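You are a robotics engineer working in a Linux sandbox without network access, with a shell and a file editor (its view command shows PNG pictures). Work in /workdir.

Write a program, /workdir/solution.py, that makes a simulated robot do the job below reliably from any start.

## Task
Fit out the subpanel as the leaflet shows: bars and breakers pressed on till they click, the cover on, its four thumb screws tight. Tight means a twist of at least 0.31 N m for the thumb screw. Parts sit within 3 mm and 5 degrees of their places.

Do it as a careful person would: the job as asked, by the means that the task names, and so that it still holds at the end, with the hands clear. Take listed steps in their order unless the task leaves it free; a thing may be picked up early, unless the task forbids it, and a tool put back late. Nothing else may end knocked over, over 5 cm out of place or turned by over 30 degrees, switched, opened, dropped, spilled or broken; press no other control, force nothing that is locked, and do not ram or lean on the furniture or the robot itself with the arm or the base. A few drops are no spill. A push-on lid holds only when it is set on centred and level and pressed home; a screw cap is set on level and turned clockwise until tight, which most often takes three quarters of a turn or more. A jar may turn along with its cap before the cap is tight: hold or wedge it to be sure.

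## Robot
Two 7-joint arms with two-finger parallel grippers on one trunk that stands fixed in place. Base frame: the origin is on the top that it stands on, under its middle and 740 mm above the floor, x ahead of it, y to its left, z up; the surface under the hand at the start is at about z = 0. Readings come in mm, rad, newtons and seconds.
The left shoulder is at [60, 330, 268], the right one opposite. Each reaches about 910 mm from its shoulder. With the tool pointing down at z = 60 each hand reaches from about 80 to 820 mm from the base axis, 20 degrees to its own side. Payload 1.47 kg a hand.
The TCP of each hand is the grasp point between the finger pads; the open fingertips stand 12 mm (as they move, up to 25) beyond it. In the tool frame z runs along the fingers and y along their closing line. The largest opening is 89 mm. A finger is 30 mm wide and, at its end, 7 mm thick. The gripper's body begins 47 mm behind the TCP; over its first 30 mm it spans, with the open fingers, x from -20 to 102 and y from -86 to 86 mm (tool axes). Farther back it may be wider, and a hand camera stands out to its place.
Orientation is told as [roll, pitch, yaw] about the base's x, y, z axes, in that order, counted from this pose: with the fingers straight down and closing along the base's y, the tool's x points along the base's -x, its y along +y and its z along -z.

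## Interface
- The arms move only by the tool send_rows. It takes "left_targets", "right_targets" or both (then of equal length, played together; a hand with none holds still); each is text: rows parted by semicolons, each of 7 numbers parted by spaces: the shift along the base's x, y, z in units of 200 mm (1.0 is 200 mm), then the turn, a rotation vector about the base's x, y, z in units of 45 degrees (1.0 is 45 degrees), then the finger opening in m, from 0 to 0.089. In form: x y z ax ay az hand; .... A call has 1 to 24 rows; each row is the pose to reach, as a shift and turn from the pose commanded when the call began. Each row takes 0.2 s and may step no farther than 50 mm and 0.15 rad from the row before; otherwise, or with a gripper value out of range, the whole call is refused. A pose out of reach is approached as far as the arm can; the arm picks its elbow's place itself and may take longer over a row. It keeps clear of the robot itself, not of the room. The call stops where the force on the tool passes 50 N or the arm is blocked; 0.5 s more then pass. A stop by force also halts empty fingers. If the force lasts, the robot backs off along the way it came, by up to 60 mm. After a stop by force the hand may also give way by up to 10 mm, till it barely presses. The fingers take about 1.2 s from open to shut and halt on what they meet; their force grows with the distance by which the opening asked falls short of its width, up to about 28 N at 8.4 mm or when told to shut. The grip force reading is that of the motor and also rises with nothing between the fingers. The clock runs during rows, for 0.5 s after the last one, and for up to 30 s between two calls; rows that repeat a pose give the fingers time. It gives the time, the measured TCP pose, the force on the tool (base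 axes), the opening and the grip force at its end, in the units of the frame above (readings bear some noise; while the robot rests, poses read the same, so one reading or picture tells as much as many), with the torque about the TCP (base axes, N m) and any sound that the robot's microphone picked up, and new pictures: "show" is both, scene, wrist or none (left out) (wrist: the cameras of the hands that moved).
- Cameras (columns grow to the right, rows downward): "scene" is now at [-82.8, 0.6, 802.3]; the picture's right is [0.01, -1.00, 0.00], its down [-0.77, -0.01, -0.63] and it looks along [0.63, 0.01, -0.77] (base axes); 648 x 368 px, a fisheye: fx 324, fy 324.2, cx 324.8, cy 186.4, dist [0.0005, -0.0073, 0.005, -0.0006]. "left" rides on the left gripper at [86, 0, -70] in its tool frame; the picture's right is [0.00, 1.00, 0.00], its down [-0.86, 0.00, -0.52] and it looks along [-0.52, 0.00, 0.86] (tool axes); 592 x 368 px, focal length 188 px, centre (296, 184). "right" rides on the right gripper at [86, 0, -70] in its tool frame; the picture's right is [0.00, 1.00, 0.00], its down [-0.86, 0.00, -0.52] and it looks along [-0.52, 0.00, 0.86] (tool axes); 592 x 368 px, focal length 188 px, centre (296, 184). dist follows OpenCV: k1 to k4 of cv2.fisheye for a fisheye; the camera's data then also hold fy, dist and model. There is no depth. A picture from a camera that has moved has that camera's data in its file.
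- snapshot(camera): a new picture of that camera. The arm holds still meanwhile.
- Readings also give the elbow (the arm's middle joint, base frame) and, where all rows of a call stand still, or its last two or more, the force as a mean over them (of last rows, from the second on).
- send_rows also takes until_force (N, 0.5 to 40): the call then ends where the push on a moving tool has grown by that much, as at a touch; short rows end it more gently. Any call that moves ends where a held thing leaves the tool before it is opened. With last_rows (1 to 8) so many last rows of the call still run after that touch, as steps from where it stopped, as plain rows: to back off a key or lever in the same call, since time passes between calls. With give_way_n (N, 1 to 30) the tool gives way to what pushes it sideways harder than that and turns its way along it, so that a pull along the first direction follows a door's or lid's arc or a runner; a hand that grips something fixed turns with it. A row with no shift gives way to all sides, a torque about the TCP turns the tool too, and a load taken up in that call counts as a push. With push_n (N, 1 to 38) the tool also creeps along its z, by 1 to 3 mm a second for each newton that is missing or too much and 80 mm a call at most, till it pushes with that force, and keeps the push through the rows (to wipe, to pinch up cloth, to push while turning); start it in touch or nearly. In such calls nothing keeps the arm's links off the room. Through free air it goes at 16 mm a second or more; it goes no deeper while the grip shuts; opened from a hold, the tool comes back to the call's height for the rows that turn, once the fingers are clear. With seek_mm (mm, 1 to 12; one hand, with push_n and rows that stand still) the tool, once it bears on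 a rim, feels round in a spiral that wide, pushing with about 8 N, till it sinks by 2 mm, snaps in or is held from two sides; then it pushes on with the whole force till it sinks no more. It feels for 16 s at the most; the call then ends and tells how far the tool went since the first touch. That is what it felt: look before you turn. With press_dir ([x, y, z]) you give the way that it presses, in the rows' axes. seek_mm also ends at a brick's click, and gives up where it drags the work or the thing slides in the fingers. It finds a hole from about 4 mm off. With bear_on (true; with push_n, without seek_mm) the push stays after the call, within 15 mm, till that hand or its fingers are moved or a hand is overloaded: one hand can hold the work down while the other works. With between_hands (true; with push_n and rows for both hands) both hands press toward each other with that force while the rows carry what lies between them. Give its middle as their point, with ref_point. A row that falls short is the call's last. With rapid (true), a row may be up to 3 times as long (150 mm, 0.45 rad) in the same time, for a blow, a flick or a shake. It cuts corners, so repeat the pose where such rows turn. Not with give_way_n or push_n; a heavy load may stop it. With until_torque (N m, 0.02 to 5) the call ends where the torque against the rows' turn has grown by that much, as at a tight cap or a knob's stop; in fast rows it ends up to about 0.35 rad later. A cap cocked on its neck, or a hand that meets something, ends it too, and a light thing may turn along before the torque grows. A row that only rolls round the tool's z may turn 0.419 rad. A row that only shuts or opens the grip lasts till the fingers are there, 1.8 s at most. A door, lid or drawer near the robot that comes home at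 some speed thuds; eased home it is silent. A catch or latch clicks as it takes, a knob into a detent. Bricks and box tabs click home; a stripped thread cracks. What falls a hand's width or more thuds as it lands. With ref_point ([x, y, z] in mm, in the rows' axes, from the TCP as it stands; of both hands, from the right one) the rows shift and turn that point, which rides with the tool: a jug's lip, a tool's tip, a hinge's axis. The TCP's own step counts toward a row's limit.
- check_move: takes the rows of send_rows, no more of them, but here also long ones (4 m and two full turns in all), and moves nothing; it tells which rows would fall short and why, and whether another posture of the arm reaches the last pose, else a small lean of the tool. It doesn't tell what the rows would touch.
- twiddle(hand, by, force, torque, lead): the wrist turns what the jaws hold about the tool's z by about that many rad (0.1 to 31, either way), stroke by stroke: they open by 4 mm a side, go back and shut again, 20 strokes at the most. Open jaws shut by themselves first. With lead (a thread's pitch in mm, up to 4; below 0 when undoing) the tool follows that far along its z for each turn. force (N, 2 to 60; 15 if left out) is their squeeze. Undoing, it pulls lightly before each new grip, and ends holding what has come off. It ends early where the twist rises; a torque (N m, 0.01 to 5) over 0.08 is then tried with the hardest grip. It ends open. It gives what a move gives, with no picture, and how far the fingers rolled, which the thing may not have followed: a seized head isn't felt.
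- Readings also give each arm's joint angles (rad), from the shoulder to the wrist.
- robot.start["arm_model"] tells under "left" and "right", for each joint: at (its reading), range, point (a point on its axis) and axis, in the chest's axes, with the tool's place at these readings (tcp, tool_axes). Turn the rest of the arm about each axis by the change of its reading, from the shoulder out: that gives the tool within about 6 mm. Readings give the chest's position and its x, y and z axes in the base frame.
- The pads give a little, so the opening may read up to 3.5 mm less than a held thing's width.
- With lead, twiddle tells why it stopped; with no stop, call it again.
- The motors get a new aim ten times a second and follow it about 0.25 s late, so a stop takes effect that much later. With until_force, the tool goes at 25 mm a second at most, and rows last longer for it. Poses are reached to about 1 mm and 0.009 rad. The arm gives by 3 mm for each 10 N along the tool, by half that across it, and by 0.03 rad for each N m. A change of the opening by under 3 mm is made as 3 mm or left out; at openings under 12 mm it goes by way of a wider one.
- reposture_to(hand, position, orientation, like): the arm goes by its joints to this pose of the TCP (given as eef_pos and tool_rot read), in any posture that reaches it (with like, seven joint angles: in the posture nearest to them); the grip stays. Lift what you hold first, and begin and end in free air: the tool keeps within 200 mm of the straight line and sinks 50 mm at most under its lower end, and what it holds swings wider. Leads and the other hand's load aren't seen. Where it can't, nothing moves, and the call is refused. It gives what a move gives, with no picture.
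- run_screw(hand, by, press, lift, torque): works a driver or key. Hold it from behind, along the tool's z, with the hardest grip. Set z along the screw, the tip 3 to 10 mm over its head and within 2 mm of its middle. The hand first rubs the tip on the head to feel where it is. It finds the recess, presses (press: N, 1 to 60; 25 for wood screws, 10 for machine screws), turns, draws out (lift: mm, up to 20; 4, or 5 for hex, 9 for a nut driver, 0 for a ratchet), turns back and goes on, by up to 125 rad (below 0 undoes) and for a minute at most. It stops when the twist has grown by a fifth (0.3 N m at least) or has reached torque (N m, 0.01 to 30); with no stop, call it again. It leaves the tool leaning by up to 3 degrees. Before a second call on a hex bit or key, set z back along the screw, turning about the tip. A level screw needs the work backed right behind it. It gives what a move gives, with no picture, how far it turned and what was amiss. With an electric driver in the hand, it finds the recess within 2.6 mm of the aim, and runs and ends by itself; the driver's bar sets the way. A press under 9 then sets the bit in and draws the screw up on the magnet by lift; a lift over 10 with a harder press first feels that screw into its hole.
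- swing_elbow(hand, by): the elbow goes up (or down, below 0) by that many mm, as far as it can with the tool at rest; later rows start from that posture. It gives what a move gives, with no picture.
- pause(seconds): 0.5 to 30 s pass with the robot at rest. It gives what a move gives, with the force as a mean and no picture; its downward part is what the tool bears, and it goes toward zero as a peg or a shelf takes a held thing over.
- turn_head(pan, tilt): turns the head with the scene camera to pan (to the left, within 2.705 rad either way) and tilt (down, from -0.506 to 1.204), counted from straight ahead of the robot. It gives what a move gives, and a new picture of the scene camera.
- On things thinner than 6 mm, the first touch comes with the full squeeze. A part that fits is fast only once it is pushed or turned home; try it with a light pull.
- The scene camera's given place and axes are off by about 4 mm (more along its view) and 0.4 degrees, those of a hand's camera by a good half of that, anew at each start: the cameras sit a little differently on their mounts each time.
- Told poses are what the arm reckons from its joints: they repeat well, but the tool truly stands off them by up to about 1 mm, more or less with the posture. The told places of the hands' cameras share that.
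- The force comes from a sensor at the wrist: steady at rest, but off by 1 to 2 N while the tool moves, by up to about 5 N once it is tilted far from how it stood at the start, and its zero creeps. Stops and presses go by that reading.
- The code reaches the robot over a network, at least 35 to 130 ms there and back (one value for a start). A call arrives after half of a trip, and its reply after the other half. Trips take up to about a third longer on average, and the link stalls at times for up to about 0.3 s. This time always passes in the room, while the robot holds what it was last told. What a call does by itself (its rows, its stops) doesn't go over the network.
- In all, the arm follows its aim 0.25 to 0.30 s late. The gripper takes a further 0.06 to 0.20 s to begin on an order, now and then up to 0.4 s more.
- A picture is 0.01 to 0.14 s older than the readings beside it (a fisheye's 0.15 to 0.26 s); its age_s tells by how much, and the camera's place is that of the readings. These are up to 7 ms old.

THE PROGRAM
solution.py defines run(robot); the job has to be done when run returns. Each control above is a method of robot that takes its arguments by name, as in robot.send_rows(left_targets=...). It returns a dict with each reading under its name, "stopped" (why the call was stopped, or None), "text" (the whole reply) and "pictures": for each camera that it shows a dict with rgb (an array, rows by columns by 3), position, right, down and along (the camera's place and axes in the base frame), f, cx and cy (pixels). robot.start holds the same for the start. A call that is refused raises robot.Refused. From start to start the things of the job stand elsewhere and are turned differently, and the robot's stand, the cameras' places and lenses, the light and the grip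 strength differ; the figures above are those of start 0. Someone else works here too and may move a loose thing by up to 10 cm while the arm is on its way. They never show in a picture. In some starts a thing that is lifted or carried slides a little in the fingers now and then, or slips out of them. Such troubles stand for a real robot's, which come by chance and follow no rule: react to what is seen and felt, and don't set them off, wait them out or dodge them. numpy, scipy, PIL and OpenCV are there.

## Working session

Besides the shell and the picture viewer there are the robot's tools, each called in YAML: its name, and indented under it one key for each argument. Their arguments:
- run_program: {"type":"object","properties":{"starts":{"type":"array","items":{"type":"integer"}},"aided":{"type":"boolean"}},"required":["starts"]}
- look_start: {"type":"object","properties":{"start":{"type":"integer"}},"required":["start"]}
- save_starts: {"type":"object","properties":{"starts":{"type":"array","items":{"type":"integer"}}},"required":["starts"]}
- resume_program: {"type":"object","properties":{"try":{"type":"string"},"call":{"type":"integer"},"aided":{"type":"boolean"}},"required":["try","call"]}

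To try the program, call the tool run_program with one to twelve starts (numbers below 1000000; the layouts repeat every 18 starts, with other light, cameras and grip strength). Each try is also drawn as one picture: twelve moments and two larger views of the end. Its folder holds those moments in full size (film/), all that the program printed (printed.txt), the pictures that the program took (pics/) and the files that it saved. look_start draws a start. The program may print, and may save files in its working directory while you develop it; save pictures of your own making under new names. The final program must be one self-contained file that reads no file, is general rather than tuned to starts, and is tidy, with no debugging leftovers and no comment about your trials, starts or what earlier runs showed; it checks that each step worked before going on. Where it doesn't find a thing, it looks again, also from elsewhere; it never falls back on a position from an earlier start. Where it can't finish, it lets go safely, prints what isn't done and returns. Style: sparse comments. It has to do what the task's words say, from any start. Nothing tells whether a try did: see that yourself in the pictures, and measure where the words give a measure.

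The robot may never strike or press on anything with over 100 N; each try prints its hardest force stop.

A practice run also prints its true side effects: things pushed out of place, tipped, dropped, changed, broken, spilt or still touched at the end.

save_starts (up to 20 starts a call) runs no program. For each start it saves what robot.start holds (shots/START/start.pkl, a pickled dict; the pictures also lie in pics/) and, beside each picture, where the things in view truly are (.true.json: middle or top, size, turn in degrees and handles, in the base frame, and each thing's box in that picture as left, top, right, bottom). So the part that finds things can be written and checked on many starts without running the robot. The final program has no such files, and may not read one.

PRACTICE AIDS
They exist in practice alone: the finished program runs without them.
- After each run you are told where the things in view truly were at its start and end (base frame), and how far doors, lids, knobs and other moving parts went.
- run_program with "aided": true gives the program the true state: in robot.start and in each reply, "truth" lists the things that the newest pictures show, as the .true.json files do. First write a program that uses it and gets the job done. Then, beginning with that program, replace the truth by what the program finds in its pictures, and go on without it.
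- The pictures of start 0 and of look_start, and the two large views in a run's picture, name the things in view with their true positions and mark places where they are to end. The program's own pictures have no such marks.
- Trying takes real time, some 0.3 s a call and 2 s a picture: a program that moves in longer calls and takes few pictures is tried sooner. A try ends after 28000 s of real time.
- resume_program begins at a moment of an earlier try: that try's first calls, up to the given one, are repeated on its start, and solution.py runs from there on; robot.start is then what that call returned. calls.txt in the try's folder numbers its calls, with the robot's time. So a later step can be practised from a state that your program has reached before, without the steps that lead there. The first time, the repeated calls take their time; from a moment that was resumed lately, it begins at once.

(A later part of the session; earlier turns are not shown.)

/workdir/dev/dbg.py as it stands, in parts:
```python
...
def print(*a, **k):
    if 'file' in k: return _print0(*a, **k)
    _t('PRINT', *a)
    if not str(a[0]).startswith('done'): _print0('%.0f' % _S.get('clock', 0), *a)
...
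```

```bash
cd /workdir && cat src/h_job.py
```

```text
# ---------------------------------------------------------------- the job

class Entry(NamedTuple):
    """Heights above a part's place: where to look, where to start feeling, and where it may be let go."""
    look: float
    feel: float
    free: float


BREAKER_ENTRY, BAR_ENTRY, SCREW_ENTRY, TABLE_ENTRY = Entry(70, 48, 10), Entry(32, 9, 3.8), Entry(19, 10, 2.2), Entry(30, 8, 4)
NUDGES = [(0, 0), (0, 0), (0, 0.9), (0, -0.9), (0.9, 0), (-0.9, 0), (0, 1.8), (0, -1.8)]
COUNTS = {"green": 1, "red": 3, "blue": 3, "white": 2, "screw": 4, "copper": 1, "silver": 1}
TWIST = 0.42


class Job:
    def __init__(self, robot):
        shared = dict(robot.start)
        self.left, self.right = self.hands = [Hand(robot, name, shared) for name in ("left", "right")]
        self.hand = self.left
        self.box = self.board = self.cover = None
        self.loose, self.fitted = [], []

    def known(self, but=None):
        things = [(BOX, self.box), (BOARD, self.board), (COVER, self.cover)]
        things += [(part.shape, part.pose) for part in self.fitted + self.loose if part is not but]
        return [(shape, T) for shape, T in things if T is not None]

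    def use(self, hand):
        for other in self.hands:
            if other is not hand:
                other.park()
        self.hand = hand
        return hand

    def upright_at(self, point, yaws):
        """The hand and the upright pose that are best for work at a point; the hand in use is preferred."""
        choices = [(hand, pointing_down(point, yaw)) for hand in self.hands for yaw in yaws]

        def cost(choice):
            hand, T = choice
            strain = max(hand.strain(T), hand.strain(hand.raised(T)))
            return max(strain, 0.92) + 0.04 * (hand is not self.hand) + 0.003 * norm(rotvec(T @ inv(hand.pose)))
        return min(choices, key=cost)

    def view_from(self, hand, T):
        self.use(hand).travel(hand.within_reach(T), 89)
        return hand.look()

    # ------------------------------------------------------------ finding

    def prepare(self):
        self.right.unwind()
        self.left.unwind()
        for y in (60, -140, 260):
            overview = self.view_from(self.left, pointing_down((520, y, 330), 180))
            self.box = find_box(overview)
            if self.box is not None:
                break
        else:
            raise Trouble("the box was not found")
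        self.calibrate(self.right)
        self.calibrate(self.left)
        views = [overview]
        for y in (330, 200, 460):
            views.append(self.view_from(self.left, pointing_down((500, self.box[1, 3] + y, 300), 180)))
            self.board = find_board(views, self.known())
            if self.board is not None:
                self.survey()
                return
        raise Trouble("the board with the parts was not found")

    def calibrate(self, hand):
        """Finds a hand camera's errors from several pictures of the empty box."""
        views = []
        for yaw, x, y, z, lean in ((180, -30, 0, 200, 0), (180, 10, 0, 150, 20), (90, 0, 40, 200, 0), (90, 0, 0, 130, 0), (0, 30, 0, 200, 0)):
            T = frame(self.box[:3, 3]) @ pointing_down((x, y * hand.side, z), yaw * hand.side) @ spin(Y, -lean)
            views.append(self.view_from(hand, T))
        found = fit(BOX_MARKS, self.box, views, "xyc", (10, 8, 6, 4, 3), lens=hand.lens)
        found = fit(BOX, found.pose, views, "xyc", (3, 2, 1.5, 1.5), lens=hand.lens)
        if found.match < 0.5:
            raise Trouble(f"the {hand.name} camera does not make out the box")
        self.box = found.pose
        balance(views[0], self.box)

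    def survey(self):
        """Looks the board over and lists the loose parts anew."""
        places = ((-60, 0, 200, 180), (80, 130, 190, 180), (80, -110, 190, 180), (110, -60, 190, 90))
        views = [self.view_from(self.left, frame(self.board[:3, 3]) @ pointing_down(place[:3], place[3])) for place in places]
        self.loose = [part for part in self.loose if self.in_box(part.middle)]
        levels = Relief(self.known()).levels
        for kind, count in COUNTS.items():
            if kind == "screw":
                board = find_board(views[:3], [thing for thing in self.known() if thing[0] is not BOARD])
                self.board = self.board if board is None else board
            count -= sum(part.kind == kind for part in self.fitted + self.loose)
            if count > 0:
                self.loose += [Part(kind, T) for T in find_parts(kind, count, views, self.known(), levels)]
        return views

    def in_box(self, point, margin=0.0):
        return bool((abs(apply(inv(self.box), point)[:2]) < BOX_HALF + margin).all())

    def close_views(self, point, known):
        """Two pictures of a point, from sides on which nothing hides it."""
        hand, _ = self.upright_at(point + 60 * Z, [180])
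        rim = point + np.array([(0, 0, 0), (10, 0, 0), (-10, 0, 0), (0, 10, 0), (0, -10, 0)])
        poses, costs = {}, {}
        for yaw in range(0, 360, 30):
            T = hand.within_reach(pointing_down((*point[:2], max(point[2] + 75, 130)), yaw))
            eye = apply(T, (86, 0, -70))
            hidden = sum(shape.hides(apply(inv(P), eye), apply(inv(P), rim), -0.5).sum() for shape, P in nearby(known, point))
            poses[yaw] = T
            costs[yaw] = hidden + norm((T[:3, 3] - point)[:2]) / 40 + 50 * (hand.strain(T) > 1) + 0.1 * norm(rotvec(T @ inv(hand.pose)))
        pairs = [(a, b) for a in poses for b in poses if abs(wrap(a - b)) in (90, 120)]
        return [self.view_from(hand, poses[yaw]) for yaw in min(pairs, key=lambda pair: 1.1 * costs[pair[0]] + costs[pair[1]])]

    def inspect(self, kind, point, guess=None):
        """Looks closely for a part at or near a point; one that shows only at a distance is looked at again."""
        known = self.known()
        levels = Relief(known).levels
        for _ in range(2):
            views = self.close_views(point, known)
            found = find_parts(kind, 1, views, known, levels, guess, self.in_box(point, 30) and self.cover is None)
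            if not found:
                return None
            guess = found[0]
            part = Part(kind, guess)
            if norm((part.middle - point)[:2]) < 35:
                break
            point = part.middle
        part.sure = True
        self.loose.append(part)
        return part

    def hunt(self, kind):
        """Searches for a part: over the board, then over the box and the rest of the table."""
        views = self.survey()
        for part in [part for part in self.loose if part.kind == kind]:
            self.loose.remove(part)
            found = self.inspect(kind, part.middle, part.pose)
            if found:
                return found
        tried = []
        for x, y in [(None, None), (-30, 80), (-30, -80), (-30, 560), (-130, 330), (130, 80), (-130, 80), (-30, -330), (-30, -520)]:
            if x is not None:
                hand, T = self.upright_at(self.box[:3, 3] + (x, y, 210), [180])
                views = [self.view_from(hand, T)]
            marks = [seed for view in views for seed in seeds(kind, view, self.known(), x is not None)]
            fresh = 0
            for _, point, _ in sorted(marks, key=lambda seed: -seed[0]):
                if fresh < (4 if x is None else 2) and all(norm((point - other)[:2]) > 45 for other in tried):
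                    fresh += 1
                    tried.append(point)
                    found = self.inspect(kind, point)
                    if found:
                        return found
        return None

    def locate(self, kind, goal, part):
        """A loose part of this kind whose pose is known well, if possible the one last handled."""
        if part not in self.loose:
            parts = [part for part in self.loose if part.kind == kind]
            part = min(parts, key=lambda p: norm(p.middle - goal[:3, 3]) + 300 * p.turns_needed, default=None)
        if part and part.sure:
            return part
        found = None
        if part:
            self.loose.remove(part)
            found = self.inspect(kind, part.middle, part.pose)
            if found and norm(found.middle - part.middle) < 8:
                found.failed = part.failed
        return found or self.hunt(kind)

    # ------------------------------------------------------------ moving parts

    def free_holes(self):
        holes = [self.box @ shift(x, y, SCREW_REST) for x, y in SCREW_HOLES]
        return [T for T in holes if not any(part.is_at(T) for part in self.fitted + self.loose)]

    def resting_places(self, part, turns, relief, hand):
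        """Poses on open ground near the board where a part may be set down for this hand, with their costs."""
        grid = self.board[:3, 3] + [(x, y, 0) for x in range(-100, 141, 20) for y in range(-100, 241, 20)]
        room = relief.room(grid) - (25 if part.kind == "screw" else 52)
        strain = hand.strain(np.array([pointing_down(point + 140 * Z, 180) for point in grid]))
        costs = np.where((room > 0) & (strain < 0.98), 0.1 * (60 - room).clip(0) + np.linalg.norm(grid - part.middle, axis=1) / 100, np.inf)
        targets, extras = [], []
        for _ in range(5):
            point, cost = grid[costs.argmin()], costs.min()
            costs[np.linalg.norm(grid - point, axis=1) < 70] = np.inf
            for rest, yaw in itertools.product(part.rests(turns) if cost < np.inf else [], range(0, 360, 15)):
                T = resting(part.shape, spin(Z, yaw) @ rest)
                targets.append(frame((point - part.shape.middle(T)) * [1, 1, 0] + relief.levels(point)[0] * Z) @ T)
                extras.append(cost)
        if turns == 1 and targets:
            nexts = np.array([[axes(part.shape.middle(T) + 8 * Z, side * np.cross(T[:3, 2], Z), -Z - 1.6 * T[:3, 2]) @ shift(z=-22)
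                               for T in targets] for side in (1, -1)])
            later = [effort(hand, poses, 90) + 50 * (relief.margins_kept(poses, body_points(40)) < 4) for poses in nexts]
            extras += np.min(later, 0).clip(0, 60) - 15
        return targets, extras

    def plan(self, part, goal):
        """A move straight to the goal or, failing that, to where the part can be taken better."""
        others = self.known(but=part)
        here = Relief(others)
        there = Relief([thing for thing in others if thing[0] is BOX]) if part.kind in COLOURS else here
        yaws = range(0, 360, 15) if part.kind == "screw" else (0, 180) if part.kind in BAR_PLACES else (0,)
        finisher = min(self.hands, key=lambda hand: norm(hand.shoulder - goal[:3, 3]))
        options = [(0, [goal @ spin(Z, yaw) for yaw in yaws], 0, there)]
        if part.kind == "screw" and not (part.turns_needed == 0 and self.in_box(part.middle)):
            holes = [T for T in self.free_holes() if finisher.strain(T @ pointing_down((0, 0, 100), 180)) < 1]
            options.append((8, [T @ spin(Z, yaw) for T in holes for yaw in yaws], 0, here))
        picker = min(self.hands, key=lambda hand: norm(hand.shoulder - part.middle))
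        for turns in range(part.turns_needed + 1):
            taker = finisher if turns == part.turns_needed == 0 and not part.failed else picker
            options.append((60 + 30 * turns + 80 * (turns == part.turns_needed), *self.resting_places(part, turns, here, taker), here))
        best = None
        for (cost, targets, extras, relief), hand in itertools.product(options, self.hands):
            extras = np.add(extras, cost + 4 * (hand is not self.hand))
            best = plan_move(hand, part, np.array(targets), extras, here, relief, best.cost if best else np.inf) or best
        return best

    def push_free(self, part, goal):
        """Slides a part that the fingers cannot get round to where they can."""
        hand, start = min(self.hands, key=lambda hand: norm(hand.shoulder - part.middle)), part.pose
        for T, way in itertools.islice(pushes(hand, part, Relief(self.known(but=part))), 8):
            part.pose = frame(way) @ start
            if self.plan(part, goal):
                part.sure = False
                self.use(hand).travel(shift(z=40) @ T, 0)
                hand.settle_at(shift(z=40) @ T, 0.5)
                if hand.lower(T[2, 3]):
                    raise Trouble("the fingers met something")
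                hand.slide(way + 5 * unit(way), 2.5, until_force=8)
                hand.slide(-3 * unit(way))
                hand.rise()
                return
        part.pose = start
        raise Trouble("there is no room to grasp it")

    def pick(self, part, move):
        """Takes a part up and tells the tool's pose on it."""
        hand = self.use(move.hand)
        hand.travel(shift(z=45) @ part.pose @ move.grasp, move.opening)
        views, others = [hand.look()], nearby(self.known(but=part), part.middle)
        dofs = "xy" if part.kind == "screw" else "xyc"
        seen = best_fit(part.shape, [part.pose], views, 4, dofs, (3, 2, 1.5, 1.5), others)
        if seen.match < 0.35 or norm(part.shape.middle(seen.pose) - part.middle) > 4.5:
            raise Trouble("it is not where it was")
        part.pose = seen.pose
        T = part.pose @ move.grasp
        part.failed.append(T)
        hand.go(shift(z=hand.at[2] - T[2, 3]) @ T)
        if hand.lower(T[2, 3]) and hand.at[2] > T[2, 3] + 2:
            raise Trouble("the fingers met something")
        hand.grip(0)
        if abs(hand.opening - move.width) > 2.5:
            raise Trouble(f"the fingers closed to {hand.opening} mm, not {move.width}")
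        grasp = inv(part.pose) @ T @ frame((inv(T) @ hand.pose)[:3, 3] * [1, 0, 1])
        hand.hold(part.shape, grasp)
        hand.rise()
        part.failed.pop()
        return grasp

    def sighted(self, part, target, view):
        """A place in the box, corrected by what the picture shows."""
        if part.kind == "screw":
            seen = fit(COVER_HOLE, target, [view], "xy", (4, 3, 2, 1.5), [(part.shape, part.pose)])
            better = seen.pose
        else:
            others = [(other.shape, other.pose) for other in self.fitted + [part]]
            seen = fit(BOX, self.box, [view], "xyc", (3, 2, 1.5, 1.5), others)
            better = seen.pose @ inv(self.box) @ target
        return better if seen.match > 0.45 and norm((better - target)[:3, 3]) < 3 else target

    def put(self, part, move, grasp):
        """Sets a held part down at the move's target, feeling for the way in."""
        hand, target, in_box = move.hand, move.target, self.in_box(move.target[:3, 3])
        entry = SCREW_ENTRY if part.kind == "screw" else BAR_ENTRY if part.kind in BAR_PLACES else BREAKER_ENTRY
        entry = entry if in_box else TABLE_ENTRY
        hand.heard = ""
        hand.travel(shift(z=entry.look) @ target @ grasp)
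        for nudge in NUDGES if in_box else NUDGES[:2]:
            view = hand.look()
            grasp = in_hand(part.shape, grasp, view)
            hand.hold(part.shape, grasp)
            part.pose = hand.pose @ inv(grasp)
            T = shift(*nudge) @ (self.sighted(part, target, view) if in_box else target) @ grasp
            if norm(rotvec(T @ inv(hand.pose))) > 0.05 or norm((T[:3, 3] - hand.at)[:2]) > 2.5:
                hand.go(shift(z=entry.look) @ T, 1.0)
            hand.go(shift(z=entry.feel) @ T)
            hand.lower(T[2, 3] - 2, 2.2 if entry is BREAKER_ENTRY else 1.0)
            if hand.at[2] - T[2, 3] < entry.free:
                hand.release(move.release)
                part.pose, part.sure, part.failed = target, in_box, []
                return
            hand.slide((0, 0, entry.look - (hand.at[2] - T[2, 3])), 10)
        raise Trouble("it does not go into its place")

    def carry(self, part, move):
        part.sure, grasp = False, move.grasp
        try:
            grasp = self.pick(part, move)
            origin = move.hand.pose
            try:
                self.put(part, move, grasp)
            except Slipped:
                raise
            except Trouble:
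                move.hand.travel(origin)
                part.pose = origin @ inv(grasp)
                raise
        except Slipped:
            part.pose = move.hand.pose @ inv(grasp)
            below = Relief(self.known(but=part)).levels(part.middle)[0]
            part.pose = shift(z=below - apply(part.pose, part.shape.points)[:, 2].min()) @ part.pose
            raise

    def let_go(self):
        """Sets down what a hand holds, opens it a little and lifts it clear."""
        hand = self.hand
        if len(hand.load):
            hand.lower(hand.at[2] - apply(hand.pose, hand.load)[:, 2].min(), 2.5)
        if hand.asked < 3 < hand.opening:
            hand.release(hand.opening + 6)
        hand.rise()

    # ------------------------------------------------------------ fastening

    def press_home(self, part):
        """Presses a bar or a breaker, beside its toggle, with shut fingertips till it clicks."""
        spot, turn = ((0, 0, BAR_TOP), 90) if part.kind in BAR_PLACES else ((-14, 0, BREAKER_TOP), 0)
        clicked, yaw = self.hand.clicked, heading(self.box[:3, 0]) + turn
        self.hand.rise()
        hand, T = self.upright_at(apply(part.pose, spot) + tip_reach(0) * Z, (yaw, yaw + 180))
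        self.use(hand).travel(shift(z=16) @ T, 0)
        hand.heard = ""
        hand.settle_at(shift(z=16) @ T, 0.9)
        if not hand.lower(T[2, 3] - 4, 1.2) or hand.at[2] > T[2, 3] + 5:
            raise Trouble("it does not sit in its place")
        if not clicked:
            hand.press(T[2, 3] - 5)
        hand.slide((0, 0, 30))
        if not (clicked or hand.clicked):
            raise Trouble("it did not click")

    def tighten(self, part):
        """Turns a screw that stands in its hole down till it is tight, and checks that its knob has come down."""
        self.hand.rise()
        hand, T = self.upright_at(apply(part.pose, (0, 0, 16.5 + tip_reach(25))), range(0, 360, 30))
        self.use(hand).travel(shift(z=30) @ T, 37)
        seen = fit(part.shape, part.pose, [hand.look()], "xy", (3, 2, 1.5, 1.5))
        if seen.match > 0.45 and norm((seen.pose - part.pose)[:3, 3]) < 2.5:
            T = frame((seen.pose - part.pose)[:3, 3]) @ T
        hand.go(shift(z=16) @ T)
        if hand.lower(T[2, 3]) and hand.at[2] > T[2, 3] + 2:
            raise Trouble("the fingers met something")
        for _ in range(4):
            stopped = hand.call("twiddle", hand=hand.name, by=31, force=15, torque=TWIST, lead=1.0)["stopped"] or ""
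            if "torque asked for" in stopped:
                break
        hand.slide((0, 0, 30), opening=40)
        seen = fit(part.shape, shift(z=-2) @ seen.pose, [hand.look()], "z", (4, 3, 2, 1.5, 1.5))
        if "torque asked for" not in stopped or (seen.match > 0.45 and seen.pose[2, 3] > SCREW_REST - 1.2):
            raise Trouble("it does not turn down tight")

    def install(self, kind, place):
        """Brings a part of this kind to a place in the box and fastens it there."""
        goal, part = self.box @ place, None
        for _ in range(16):
            try:
                part = self.locate(kind, goal, part)
                if part is None:
                    break
                if not part.is_at(goal):
                    move = self.plan(part, goal)
                    self.carry(part, move) if move else self.push_free(part, goal)
                if part.is_at(goal):
                    part.pose, part.sure = goal, False
                    self.tighten(part) if kind == "screw" else self.press_home(part)
                    self.loose.remove(part)
                    self.fitted.append(part)
                    return
            except Trouble as why:
                print(f"{kind}: {why}; trying again")
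                if part:
                    part.sure = False
                self.let_go()
        raise Trouble("it could not be fitted" if part else "it was not found")

    # ------------------------------------------------------------ the cover

    def locate_cover(self, guess):
        """The cover's pose, from a search and then from two pictures right above it."""
        known = [thing for thing in self.known() if thing[0] is BOX]
        places = [self.box[:3, 3] + (x, y, 0) for x, y in ((0, -370), (0, -200), (0, -520), (0, 0))]
        for place in places if guess is None else [guess[:3, 3]] + places:
            views = [self.view_from(self.right, pointing_down((place[0] - 20, place[1], 300), 180))]
            on_box = self.in_box(place, 60)
            cover = find_cover(views, [] if on_box else known, 65 if on_box else 20, [] if guess is None else [guess])
            if cover is not None:
                views.append(self.view_from(self.right, pointing_down(cover[:3, 3] + (0, 20, 190), -90)))
                seen = fit(COVER, cover, views, "xyzabc", (6, 4, 3, 2, 1.5))
                if seen.match > 0.45:
                    return seen.pose
        return None

    def cover_in_hand(self, grasp, view):
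        seen = fit(COVER, inv(grasp), [view.from_tool()], "xyzabc", (14, 12, 10, 8, 6, 4, 3, 2, 1.5))
        if seen.match < 0.4:
            raise Trouble("it does not show in the hand")
        self.right.hold(COVER, inv(seen.pose))
        return inv(seen.pose)

    def pick_cover(self, cover, seat):
        """Takes the cover where a handle bends down, so that it cannot swing about the handle."""
        hand = self.right
        grasps = np.array([pointing_down((a * HANDLE[0], b * 38, COVER_THICK + 2 + tip_reach(10)), -90 * b) for a in (1, -1) for b in (1, -1)])
        grasp = grasps[(effort(hand, cover @ grasps, 100) + effort(hand, seat @ grasps, 60)).argmin()]
        hand.travel(shift(z=50) @ cover @ grasp, 36)
        seen = fit(COVER, cover, [hand.look()], "xyc", (5, 4, 3, 2, 1.5))
        if seen.match < 0.45:
            raise Trouble("it is not where it was")
        T = seen.pose @ grasp
        hand.go(shift(z=45) @ T)
        if hand.lower(T[2, 3]) and hand.at[2] > T[2, 3] + 3:
            raise Trouble("the fingers met something")
        hand.grip(0)
        if not 6 < hand.opening < 14:
            raise Trouble("the handle is not between the fingers")
        hand.hold(COVER, grasp)
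        hand.rise(8)
        return self.cover_in_hand(grasp, hand.look())

    def put_cover(self, grasp, seat):
        """Levels the held cover over the breakers and lowers it round them."""
        hand = self.right
        hand.travel(shift(z=50) @ seat @ grasp, step=20)
        for nudge in NUDGES:
            for height in (32, 20):
                grasp = self.cover_in_hand(grasp, hand.look())
                T = shift(*nudge) @ seat @ grasp
                hand.go(shift(z=height) @ T)
            hand.lower(T[2, 3] - 3, 1.0)
            if hand.at[2] - T[2, 3] < 4:
                hand.release(30)
                return
            hand.slide((0, 0, 32 - (hand.at[2] - T[2, 3])), 5)
        raise Trouble("it does not go round the breakers")

    def install_cover(self):
        cover = None
        for _ in range(8):
            try:
                cover = self.locate_cover(cover)
                if cover is None:
                    break
                seat = min((self.box @ shift(z=BOX_TOP) @ spin(Z, yaw) for yaw in (0, 180)), key=lambda T: angle(T[:3, 0], cover[:3, 0]))
                if abs(apply(cover, COVER.points) - apply(seat, COVER.points)).max() < 3:
                    self.cover = seat
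                    return
                self.put_cover(self.pick_cover(cover, seat), seat)
                cover = seat
            except Trouble as why:
                print(f"cover: {why}; trying again")
                self.let_go()
        raise Trouble("it could not be put on" if cover is not None else "it was not found")


def run(robot):
    job = Job(robot)
    steps = [("finding the box and the parts", job.prepare)]
    steps += [(f"{metal} bar", partial(job.install, metal, shift(*at, BAR_SEAT))) for metal, at in BAR_PLACES.items()]
    steps += [(f"{colour} breaker in slot {int(slot)}", partial(job.install, colour, shift(0, (slot - 5.5) * SLOT_PITCH, BREAKER_SEAT)))
              for colour, slot in BREAKER_STEPS]
    steps += [("cover", job.install_cover)]
    steps += [(f"thumb screw {n}", partial(job.install, "screw", shift(*at, SCREW_REST))) for n, at in enumerate(SCREW_HOLES, 1)]
    try:
        while steps:
            steps[0][1]()
            print("done:", steps.pop(0)[0])
    except Trouble as why:
        print(f"{steps[0][0]}: {why}")
        print("not done:", ", ".join(name for name, _ in steps))
    with suppress(Trouble):
        job.let_go()
        job.hand.park()
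```

```bash
cd /workdir; cat dev/dbg.py dev/build.sh dev/tr.sh
```

```text
import pickle as _pk, time as _time, sys as _sys, traceback as _tb
np.set_printoptions(precision=1, suppress=True, linewidth=200)
_LOG, _S, _N, _JOB, _STATES = [], {}, [0], [], []
_F = open('trace.txt', 'w')
def _t(*a):
    print('%4.0f #%d' % (_S.get('clock', 0), _N[0]), *a, file=_F, flush=True)
def _who(skip=2):
    names, f = [], _sys._getframe(skip)
    while f and len(names) < 5:
        n = f.f_code.co_name
        if not n.startswith(('_', '<')) and n not in ('call', 'rows', 'run', 'install'): names.append(n)
        f = f.f_back
    return '<'.join(names[:4])
def _p(T):
    return '%s tilt %.0f yaw %.1f' % (T[:3, 3], angle(T[:3, 2], Z), heading(T[:3, 0]))
_call0 = Hand.call
def _call(self, control, **a):
    _N[0] += 1
    try: r = _call0(self, control, **a)
    except Trouble as e:
        _N[0] -= 1; _t('  REFUSED', control, e); raise
    _S.update(self.shared)
    if control != 'snapshot':
        lean, yaw = lean_and_yaw(self.pose)
        extra = [l[:200] for l in r['text'].splitlines() if not l.startswith(('clock', 'left_', 'right_', 'chest', 'head', 'truth', 'pictures', 'left joints', 'right joints', 'stops so', 'hardest press'))]
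        extra = [e.replace('the force on the tool changed by as much as was asked', 'TOUCH')[:(60 if 'TOUCH' in e or 'as much as' in e else 200)] for e in extra]
        _t('    .', self.name[0], _who(), self.at, 'ln', (lean[:2] / DEG).round(), 'yaw %.0f' % yaw, 'F', self.force, 'op', self.opening, *extra, 'J', (np.array(self.shared[self.name + '_joint angles']) / DEG).round().astype(int))
    return r
Hand.call = _call
_look0 = Hand.look
def _look(self):
    v = _look0(self)
    picture = self.shared['pictures'][self.name]
    _LOG.append(dict(picture, tool=self.pose, opening=self.opening, cam=self.name, lens=self.lens.copy(), gain=self.gain.copy(), tag=_who(), truth=self.shared.get('truth'), clock=self.shared['clock'], call=_N[0], joints=self.shared[self.name + '_joint angles']))
    _t('   look', len(_LOG) - 1, self.name[0], _who())
    return v
Hand.look = _look
def _wrap(owner, name, before=None, after=None):
    f0 = owner[name] if isinstance(owner, dict) else getattr(owner, name)
    def _f(*a, **k):
        if before: before(*a, **k)
        c = _time.process_time()
        r = f0(*a, **k)
        if after: after(r, _time.process_time() - c, *a, **k)
        return r
    owner.__setitem__(name, _f) if isinstance(owner, dict) else setattr(owner, name, _f)
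def _state(job):
    return dict(call=_N[0], box=job.box, board=job.board, cover=job.cover, hand=job.hand.name, lens=[h.lens.copy() for h in job.hands], gain=[h.gain.copy() for h in job.hands],
                loose=[(p.kind, p.pose, p.sure, list(p.failed)) for p in job.loose], fitted=[(p.kind, p.pose) for p in job.fitted])
def _plan(m, c, job, part, goal):
    _STATES.append(dict(_state(job), what='plan', part=job.loose.index(part), goal=goal))
    if not m: return _t('PLAN none', part.kind, _p(part.pose), 'cpu %.1f' % c)
    a, b = part.pose @ m.grasp, m.target @ m.grasp
    _t('PLAN', part.kind, _p(part.pose), '->', _p(m.target), m.hand.name, 'cost %.0f w %s op %s rel %s' % (m.cost, m.width, m.opening, m.release), 'g', m.grasp[:3, 3], 'leans %.0f %.0f' % (angle(a[:3, 2], -Z), angle(b[:3, 2], -Z)), 'cpu %.1f' % c)
_wrap(Job, 'plan', after=_plan)
_wrap(Job, 'install', before=lambda job, kind, place: (_JOB.append(job), _STATES.append(dict(_state(job), what='install ' + kind)), _t('INSTALL', kind, place[:3, 3])))
_wrap(Job, 'install_cover', before=lambda job: (_STATES.append(dict(_state(job), what='cover')), _t('INSTALL cover')))
_wrap(Job, 'survey', after=lambda r, c, job: (_t('SURVEY cpu %.0f board' % c, _p(job.board)), [_t('   ', p.kind, _p(p.pose)) for p in job.loose]))
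_wrap(Job, 'calibrate', after=lambda r, c, job, h: _t('CAL', h.name, _p(job.box), (h.lens / LENS_DOUBT)))
_wrap(Job, 'inspect', after=lambda r, c, job, kind, point, guess=None: _t('INSPECT', kind, point, '->', r and _p(r.pose), 'cpu %.0f' % c))
_wrap(Job, 'hunt', before=lambda job, kind: _t('HUNT', kind))
_wrap(Job, 'push_free', before=lambda job, part, goal: _t('PUSH', part.kind))
_wrap(Job, 'let_go', before=lambda job: _t('LET GO'))
_wrap(Job, 'locate_cover', after=lambda r, c, job, g: _t('COVER', r is not None and _p(r)))
_fit0 = fit
def fit(shape, start, views, *a, **k):
    r = _fit0(shape, start, views, *a, **k)
    n = _sys._getframe(1).f_code.co_name
    if n in ('sighted', 'tighten', 'cover_in_hand', 'pick_cover', 'locate_cover', 'calibrate', 'press_home', 'put_cover', 'check'):
        _t('  fit', n, 'd', (r.pose - start)[:3, 3], 'turn', rotvec(r.pose @ inv(start)) / DEG, 'm %.2f' % r.match)
    return r
_best0 = best_fit
def best_fit(shape, guesses, *a, **k):
    r = _best0(shape, guesses, *a, **k)
    if _sys._getframe(1).f_code.co_name == 'pick':
        _t('  fit pick d', (r.pose - guesses[0])[:3, 3], 'turn', rotvec(r.pose @ inv(guesses[0])) / DEG, 'm %.2f' % r.match)
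    return r
_wrap(globals(), 'in_hand', after=lambda r, c, shape, grasp, view: _t('  in_hand d', (inv(r) - inv(grasp))[:3, 3], 'turn', rotvec(inv(r) @ grasp) / DEG, 'm %.2f' % _fit0(shape, inv(r), [view.from_tool()], '', (1.5,)).match))
_print0 = print
def print(*a, **k):
    if 'file' in k: return _print0(*a, **k)
    _t('PRINT', *a)
    if not str(a[0]).startswith('done'): _print0('%.0f' % _S.get('clock', 0), *a)
_run0 = run
def run(robot):
    try: _run0(robot)
    except Exception:
        _t(_tb.format_exc()); _print0(_tb.format_exc()[-900:])
    finally:
        _t('END'); _print0('end', _S.get('clock'), 'calls', _N[0], 'pics', len(_LOG), 'cpu %.0f' % _time.process_time())
        for l in _LOG: l['rgb'] = cv2.imencode('.png', l['rgb'])[1]
        _pk.dump(_LOG, open('log.pkl', 'wb')); _pk.dump(_STATES, open('states.pkl', 'wb'))
#!/bin/bash
# build.sh [extra dev files]
cd /workdir; cat src/*.py "$@" > solution.py; python3 -m py_compile solution.py
#!/bin/bash
# tr.sh run t0 t1 [all]
f=/workdir/runs/$1/trace.txt
if [ "$4" = all ]; then awk -v a=$2 -v b=$3 '$1>=a && $1<=b' $f
elif [ "$4" = top ]; then awk -v a=$2 -v b=$3 '$1>=a && $1<=b' $f | grep -v '^ *[0-9]* #[0-9]*     \.' | grep -v ' look '
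else awk -v a=$2 -v b=$3 '$1>=a && $1<=b' $f | grep -v 'follow<\|settle_at<'; fi | sed 's/hardest press of base, trunk or arm so far: [0-9]* N//; s/stopped in row \([0-9]*\) ([a-z]* hand): /@\1 /; s/; the commanded.*//; s/<carry//; s/slide<lower/lower/; s/  */ /g; s/-0\.\([] ]\)/0\1/g; s/\.\([] ]\)/\1/g' | cut -c1-190
```

```bash
cd /workdir && cat dev/t6.py; ls runs/015*; dev/tr.sh 015_start7 0 1000 all | cut -c1-150 | head -80; python3 -c "
import pickle,numpy as np
s=pickle.load(open('shots/0/start.pkl','rb'))
for k in ('left','right'):
    m=s['arm_model'][k]
    print(k, type(m))
    print(m if not isinstance(m,dict) else {a:(b if a!='joints' else None) for a,b in m.items()})
    for j in (m['joints'] if isinstance(m,dict) and 'joints' in m else []): print(j)
"
```

```text
def _scene(job, tag):
    r = job.left.call('snapshot', camera='scene'); p = r['pictures']['scene']
    _LOG.append(dict(p, tag=tag, joints=_S['left_joint angles'], rjoints=_S['right_joint angles'], model=job.left.robot.start['arm_model']))
def _run0(robot):
    job = Job(robot); L, R = job.left, job.right
    R.unwind(); L.unwind()
    L.call('turn_head', pan=0.9, tilt=1.0); _scene(job, 'home')
    R.travel(pointing_down((420, 60, 300), -180) @ spin(Y, -30)); R.look()
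    R.travel(pointing_down((330, 20, 380), -230)); R.look()
    R.park()
    for tag, p, yaw in (('a', (560, 330, 250), 180), ('b', (560, 330, 250), 90), ('c', (560, 330, 250), 0), ('d', (560, 330, 250), 180), ('e', (560, 330, 250), 270),
                        ('f', (560, 330, 250), 180), ('g', (500, -60, 140), 180), ('h', (500, -60, 140), 0), ('i', (500, -60, 140), 180), ('j', (500, -60, 140), 270)):
        L.travel(pointing_down(p, yaw)); _t(tag, L.shared['left_elbow']); _scene(job, tag)
    L.call('swing_elbow', hand='left', by=200); _t(L.shared['left_elbow']); _scene(job, 'up')
    L.travel(pointing_down((640, 340, 140), 180)); _scene(job, 'k')
    L.call('swing_elbow', hand='left', by=200); _t(L.shared['left_elbow']); _scene(job, 'up')
    L.travel(pointing_down((688, 117, 130), 180)); _scene(job, 'l')
    L.call('swing_elbow', hand='left', by=200); _t(L.shared['left_elbow']); _scene(job, 'up')
    L.travel(pointing_down((380, 480, 140), 180)); _scene(job, 'm')
    for j3 in (0, .5, -.5):
        L.call('reposture_to', hand='left', position=[560, 330, 250], orientation=[0, 0, np.pi], like=[-j3, .3, j3, 1.85, 0, 1.4, 0]); _t(L.shared['left_elbow']); _scene(job, 'rp')
calls.txt
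film
film.png
log.pkl
pics
printed.txt
solution.py
states.pkl
trace.txt
 1 #1  r slide<unwind [ 549 -329.3 331 ] ln [0 0] yaw 0 F [ 0.5 0.4 -0.3] op 88.9 J [-102 -22 88 97 22 84 163]
 5 #2  r unwind [ 449.8 -330.1 330 ] ln [0 0] yaw 180 F [ 0 -0.4 0.5] op 88.9 J [ 0 -17 0 118 0 80 0]
 9 #3  l unwind [449.9 330.4 329.9] ln [0 0] yaw -180 F [-0.2 0 0.1] op 88.9 J [ 1 -17 -1 118 0 80 0]
 11 #4  l [449.9 330.3 330 ] ln [0 0] yaw 180 F [-0.1 0 0 ] op 88.9 J [ 1 -17 -1 118 0 80 0]
 14 #6  r follow<travel [419.4 60.4 300 ] ln [0 30] yaw -180 F [0.4 1 0.3] op 88.9 J [ 26 34 21 61 9 108 47]
 14 #7 look 1 r 
 17 #8  r follow<travel [330.6 19.2 379.6] ln [0 0] yaw 130 F [0.2 0.1 0.1] op 88.9 J [ 30 -7 20 99 3 87 100]
 17 #9 look 2 r 
 22 #10  r follow<travel<park [ 450.1 -499.6 260.4] ln [0 0] yaw -150 F [0.2 0.2 0.2] op 88.9 J [ 22 -13 -42 122 -9 68 -46]
 24 #11  l follow<travel [560.1 330.3 249.3] ln [0 0] yaw 180 F [-0.2 0 0 ] op 88.9 J [ 1 5 -1 107 0 68 0]
 24 #11 a [138.9, 329.1, 554.9]
 27 #13  l follow<travel [560 329.6 250.4] ln [0 0] yaw 90 F [0.1 0.2 0.1] op 88.9 J [ -2 5 2 107 0 68 -90]
 27 #13 b [138.1, 331.0, 555.2]
 31 #15  l follow<travel [560.1 330.1 250.4] ln [0 0] yaw -0 F [-0.1 0.2 -0.1] op 88.9 the left upper arm leant on something, up to 6 N J [ -72 41 93 
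 31 #15 c [167.1, 493.2, 493.0]
 36 #17  l follow<travel [560 330 249.9] ln [0 0] yaw 144 F [-0.1 0.2 -0.1] op 88.9 J [-64 13 69 107 -13 69 -26]
 38 #18  l follow<travel [560 329.6 249.7] ln [0 0] yaw 180 F [-0.1 0.1 0 ] op 88.9 J [-58 11 62 107 -10 69 7]
 38 #18 d [141.0, 372.0, 552.2]
 41 #20  l follow<travel [560.1 330.4 250.4] ln [0 0] yaw -90 F [-0.1 0 -0.1] op 88.9 J [-48 8 51 107 -7 68 95]
 41 #20 e [138.8, 356.9, 554.0]
 44 #22  l follow<travel [559.7 330.3 249.9] ln [0 0] yaw -180 F [-0.2 -0.1 0.1] op 88.9 J [-60 11 64 107 -10 69 8]
 44 #22 f [139.0, 372.0, 551.9]
 48 #24  l follow<travel [500.1 -59.9 140.5] ln [0 0] yaw -180 F [-0.1 0.1 0.1] op 88.9 J [ 1 39 52 94 -33 64 61]
 48 #24 g [267.0, 284.0, 477.1]
 54 #26  l follow<travel [499.7 -60.4 139.2] ln [0 0] yaw 36 F [-0.1 0.3 0.1] op 88.9 J [ -9 55 74 91 -54 76 -72]
 56 #27  l follow<travel [499.9 -61 140.5] ln [0 0] yaw -0 F [-0.3 0.2 0.1] op 88.9 the left upper arm leant on something, up to 19 N J [ -10 58 78 91
 56 #27 h [320.9, 325.0, 412.0]
 60 #29  l follow<travel [500.1 -59.5 139.3] ln [0 0] yaw 144 F [-0.2 0.1 0 ] op 88.9 the left upper arm leant on something, up to 15 N J [ -3 43 59 9
 62 #30  l follow<travel [499.9 -59.7 138.8] ln [0 0] yaw -180 F [-0.2 0 -0.2] op 88.9 J [ 1 39 53 94 -34 65 63]
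 62 #30 i [269.9, 285.8, 475.1]
 65 #32  l follow<travel [500.4 -59.5 139.8] ln [ 0 0] yaw -90 F [-0.2 0.2 0.1] op 88.9 J [ 12 33 37 94 -22 61 145]
 65 #32 j [242.8, 259.9, 492.0]
 66 #34  l [500.5 -59.6 140.1] ln [0 0] yaw -90 F [-0.3 0.1 0.1] op 88.9 left hand out of reach, approached as far as the arm can: row 1 J [ 19 30 27 
 66 #34 [228.9, 246.0, 498.1]
 70 #36  l follow<travel [639.6 340.3 139.4] ln [0 0] yaw -180 F [-0.4 0.5 0.1] op 88.9 J [-27 29 31 97 -17 58 10]
 71 #38  l [639.7 340 139.7] ln [ 0 0] yaw -180 F [-0.3 0 0 ] op 88.9 left hand out of reach, approached as far as the arm can: row 1 J [-18 27 20 97 
 71 #38 [233.9, 366.8, 506.9]
 74 #40  l follow<travel [688.7 117.4 130.7] ln [0 0] yaw -180 F [-0.1 0.1 0.1] op 88.9 J [ 7 46 19 68 -15 68 26]
 75 #42  l [688.2 116.8 130.1] ln [0 0] yaw -180 F [-0.2 0.2 -0.2] op 88.9 left hand out of reach, approached as far as the arm can: row 1 J [ 7 46 19
 75 #42 [300.9, 285.0, 437.1]
 78 #44  l follow<travel [380.1 480 140.5] ln [0 0] yaw -180 F [-0.2 0.1 0.1] op 88.9 J [-28 -15 3 148 1 47 -26]
 80 #46  l [560.2 329.4 250.3] ln [0 0] yaw 180 F [-0.2 0.2 0 ] op 88.9 J [ -1 5 2 107 0 68 0]
 80 #46 [139.1, 331.0, 555.0]
 82 #48  l [559.9 330.1 249.5] ln [0 0] yaw 180 F [-0.3 0.1 0 ] op 88.9 J [-22 6 23 107 -2 68 1]
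 82 #48 [139.2, 340.1, 555.1]
 84 #50  l [560.1 329.9 249.7] ln [0 0] yaw -180 F [-0.3 0.1 0.1] op 88.9 J [ 23 6 -23 107 3 68 -2]
 84 #50 [139.0, 320.1, 555.0]
 84 #51 END
left <class 'dict'>
{'at': [1.04318, -0.69045, -0.41033, 2.21308, -0.25674, 1.57673, -2.42374], 'range': [[-3.05433, 3.05433], [-2.02458, 2.05949], [-3.05433, 3.05433], [-0.05236, 3.15905], [-3.05433, 3.05433], [-1.65806, 3.10669], [-3.05433, 3.05433]], 'point': [[60.0, 330.0, 0.0], [60.0, 330.0, 0.0], [-34.0, 491.2, 225.9], [2.8, 469.7, 256.6], [273.4, 259.5, 333.5], [273.4, 259.5, 333.5], [330.6, 209.5, 236.5]], 'axis': [[0.0, 0.0, -1.0], [0.864, 0.5034, 0.0], [0.3207, -0.5503, -0.7709], [0.6375, 0.7273, -0.2541], [-0.753, 0.658, -0.0059], [0.658, 0.753, -0.0001], [0.0002, 0.0, 1.0]], 'slides': [False, False, False, False, False, False, False], 'tcp': [330.5, 209.5, 86.7], 'tool_axes': [[-1.0, 0.0004, 0.0002], [0.0004, 1.0, 0.0], [-0.0002, 0.0, -1.0]]}
right <class 'dict'>
{'at': [0.10943, 0.07243, 0.38991, 1.90381, -0.03211, 1.16937, -2.62759], 'range': [[-3.05433, 3.05433], [-2.02458, 2.05949], [-3.05433, 3.05433], [-0.05236, 3.15905], [-3.05433, 3.05433], [-1.65806, 3.10669], [-3.05433, 3.05433]], 'point': [[60.0, -330.0, 0.0], [60.0, -330.0, 0.0], [81.1, -327.7, 292.3], [127.0, -302.6, 288.8], [429.8, -135.8, 226.8], [429.8, -135.8, 226.8], [496.3, -98.8, 129.9]], 'axis': [[0.0, 0.0, 1.0], [-0.1092, 0.994, 0.0], [0.072, 0.0079, 0.9974], [-0.4778, 0.878, 0.0275], [0.8039, 0.4497, -0.3893], [-0.4889, 0.8723, -0.002], [0.0023, -0.0011, -1.0]], 'slides': [False, False, False, False, False, False, False], 'tcp': [496.7, -98.9, -19.9], 'tool_axes': [[-1.0, 0.0031, -0.0023], [0.0031, 1.0, -0.0011], [0.0023, -0.0011, -1.0]]}
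```

```bash
cd /workdir && grep -h "leant" runs/015_start7/trace.txt | cut -c90-220; for r in runs/012_start*; do echo == $r; grep -n -B6 "left the tool" $r/trace.txt | grep "grip<\|left the" | sed 's/hardest press.*N//; s/stopped in row \([0-9]*\) ([a-z]* hand): /@\1 /; s/; the commanded.*//; s/  */ /g; s/the held thing left the tool/SLIP/' | cut -d' ' -f2- | cut -c1-140; done
```

```text
p 88.9 the left upper arm leant on something, up to 6 N J [ -72   41   93  104  -41   81 -151]
 op 88.9 the left upper arm leant on something, up to 19 N J [ -10   58   78   91  -58   79 -106]
op 88.9 the left upper arm leant on something, up to 15 N J [ -3  43  59  93 -39  67  29]
== runs/012_start0
102 #50 . l grip<pick<carry [661.8 296.8 55.6] ln [ 3. 19.] yaw -140 F [-0.2 0.4 0.1] op 12.1
103 #51 . l follow<rise<pick<carry [661.7 296.9 129.5] ln [ 3. 19.] yaw -140 F [ 0.1 0.8 -0.3] op 0.0 @4 SLIP
356 #195 . r grip<pick<carry [401.1 292.8 89.6] ln [15. -0.] yaw -90 F [-0.3 -0.1 -1.1] op 44.0
357 #196 . r follow<rise<pick<carry [400.6 292.5 176.2] ln [15. -0.] yaw -89 F [-0.5 -0.1 -1.2] op 25.7 @4 SLIP
628 #366 . l grip<pick<carry [516.2 154.9 89.9] ln [-0. 0.] yaw -90 F [-0.4 0.6 0.2] op 44.0
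630 #367 . l follow<rise<pick<carry [516.3 155. 174.9] ln [ 0. -0.] yaw -90 F [-0.3 1. -0.7] op 18.3 @4 SLIP
#880 . l grip<pick<carry [600.3 237.5 48.6] ln [ 0. -0.] yaw -106 F [ 0.2 -0.2 -0.1] op 24.8
#882 . l follow<travel<put<carry [505.1 130.2 145.9] ln [0. 0.] yaw 178 F [-0.5 -0.2 -0.4] op 0.0 heard: thud @11 SLIP
#1897 . r settle_at<go<put<carry [ 417. -264.2 114.2] ln [ 0. -1.] yaw -150 F [-0.4 -0.8 -1.1] op 0.0 @1 SLIP
== runs/012_start13
== runs/012_start3
105 #55 . l grip<pick<carry [676.4 425.2 45.8] ln [ 0. -0.] yaw -105 F [0.3 0.4 0.5] op 11.9
108 #57 . l follow<travel<put<carry [596.5 299.2 132.7] ln [ 0. -0.] yaw -100 F [-0.5 0.5 -0.1] op 0.0 @5 SLIP
930 #571 . r grip<pick_cover<install_cover [ 474.7 -515.8 50.2] ln [-0. 0.] yaw 29 F [-0.2 -0.4 1.2] op 9.9
932 #572 . r follow<rise<pick_cover<install_cover [ 474.4 -516.5 95.6] ln [-1. -0.] yaw 29 F [0.1 0.2 0.6] op 0.0 @7 SLIP
== runs/012_start6
340 #174 . r grip<pick<carry [370.3 285. 89.2] ln [15. 3.] yaw -80 F [-0.3 -0.3 0.5] op 44.0
342 #175 . r follow<rise<pick<carry [369.8 284.6 176. ] ln [15. 2.] yaw -80 F [ 0.1 -0.3 0.1] op 23.6 @4 SLIP
458 #240 . r grip<pick<carry [516. 115.2 90.7] ln [ 0. -0.] yaw -80 F [0.6 0.1 0.1] op 44.0
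459 #241 . r follow<rise<pick<carry [515.9 114.4 174.7] ln [ 0. -0.] yaw -80 F [ 0.2 -0.3 0.1] op 2.0 @4 SLIP
== runs/012_start7
== runs/012_start8
381 #216 . l grip<pick<carry [480.1 309.4 90. ] ln [-0. -0.] yaw -90 F [-0.1 0.1 0. ] op 44.0
382 #217 . l follow<rise<pick<carry [479.8 309.6 176.8] ln [-0. -0.] yaw -90 F [-0.1 -0.2 -0.2] op 29.6 @4 SLIP
837 #514 . r grip<pick<carry [367.2 220.6 90.8] ln [-0. 0.] yaw -89 F [-0.5 -0.5 -1. ] op 44.0
841 #516 . r follow<travel<put<carry [476.5 -7.8 177.7] ln [ 0. -0.] yaw -90 F [-0.4 -1.1 -0.8] op 1.6 @9 SLIP
```

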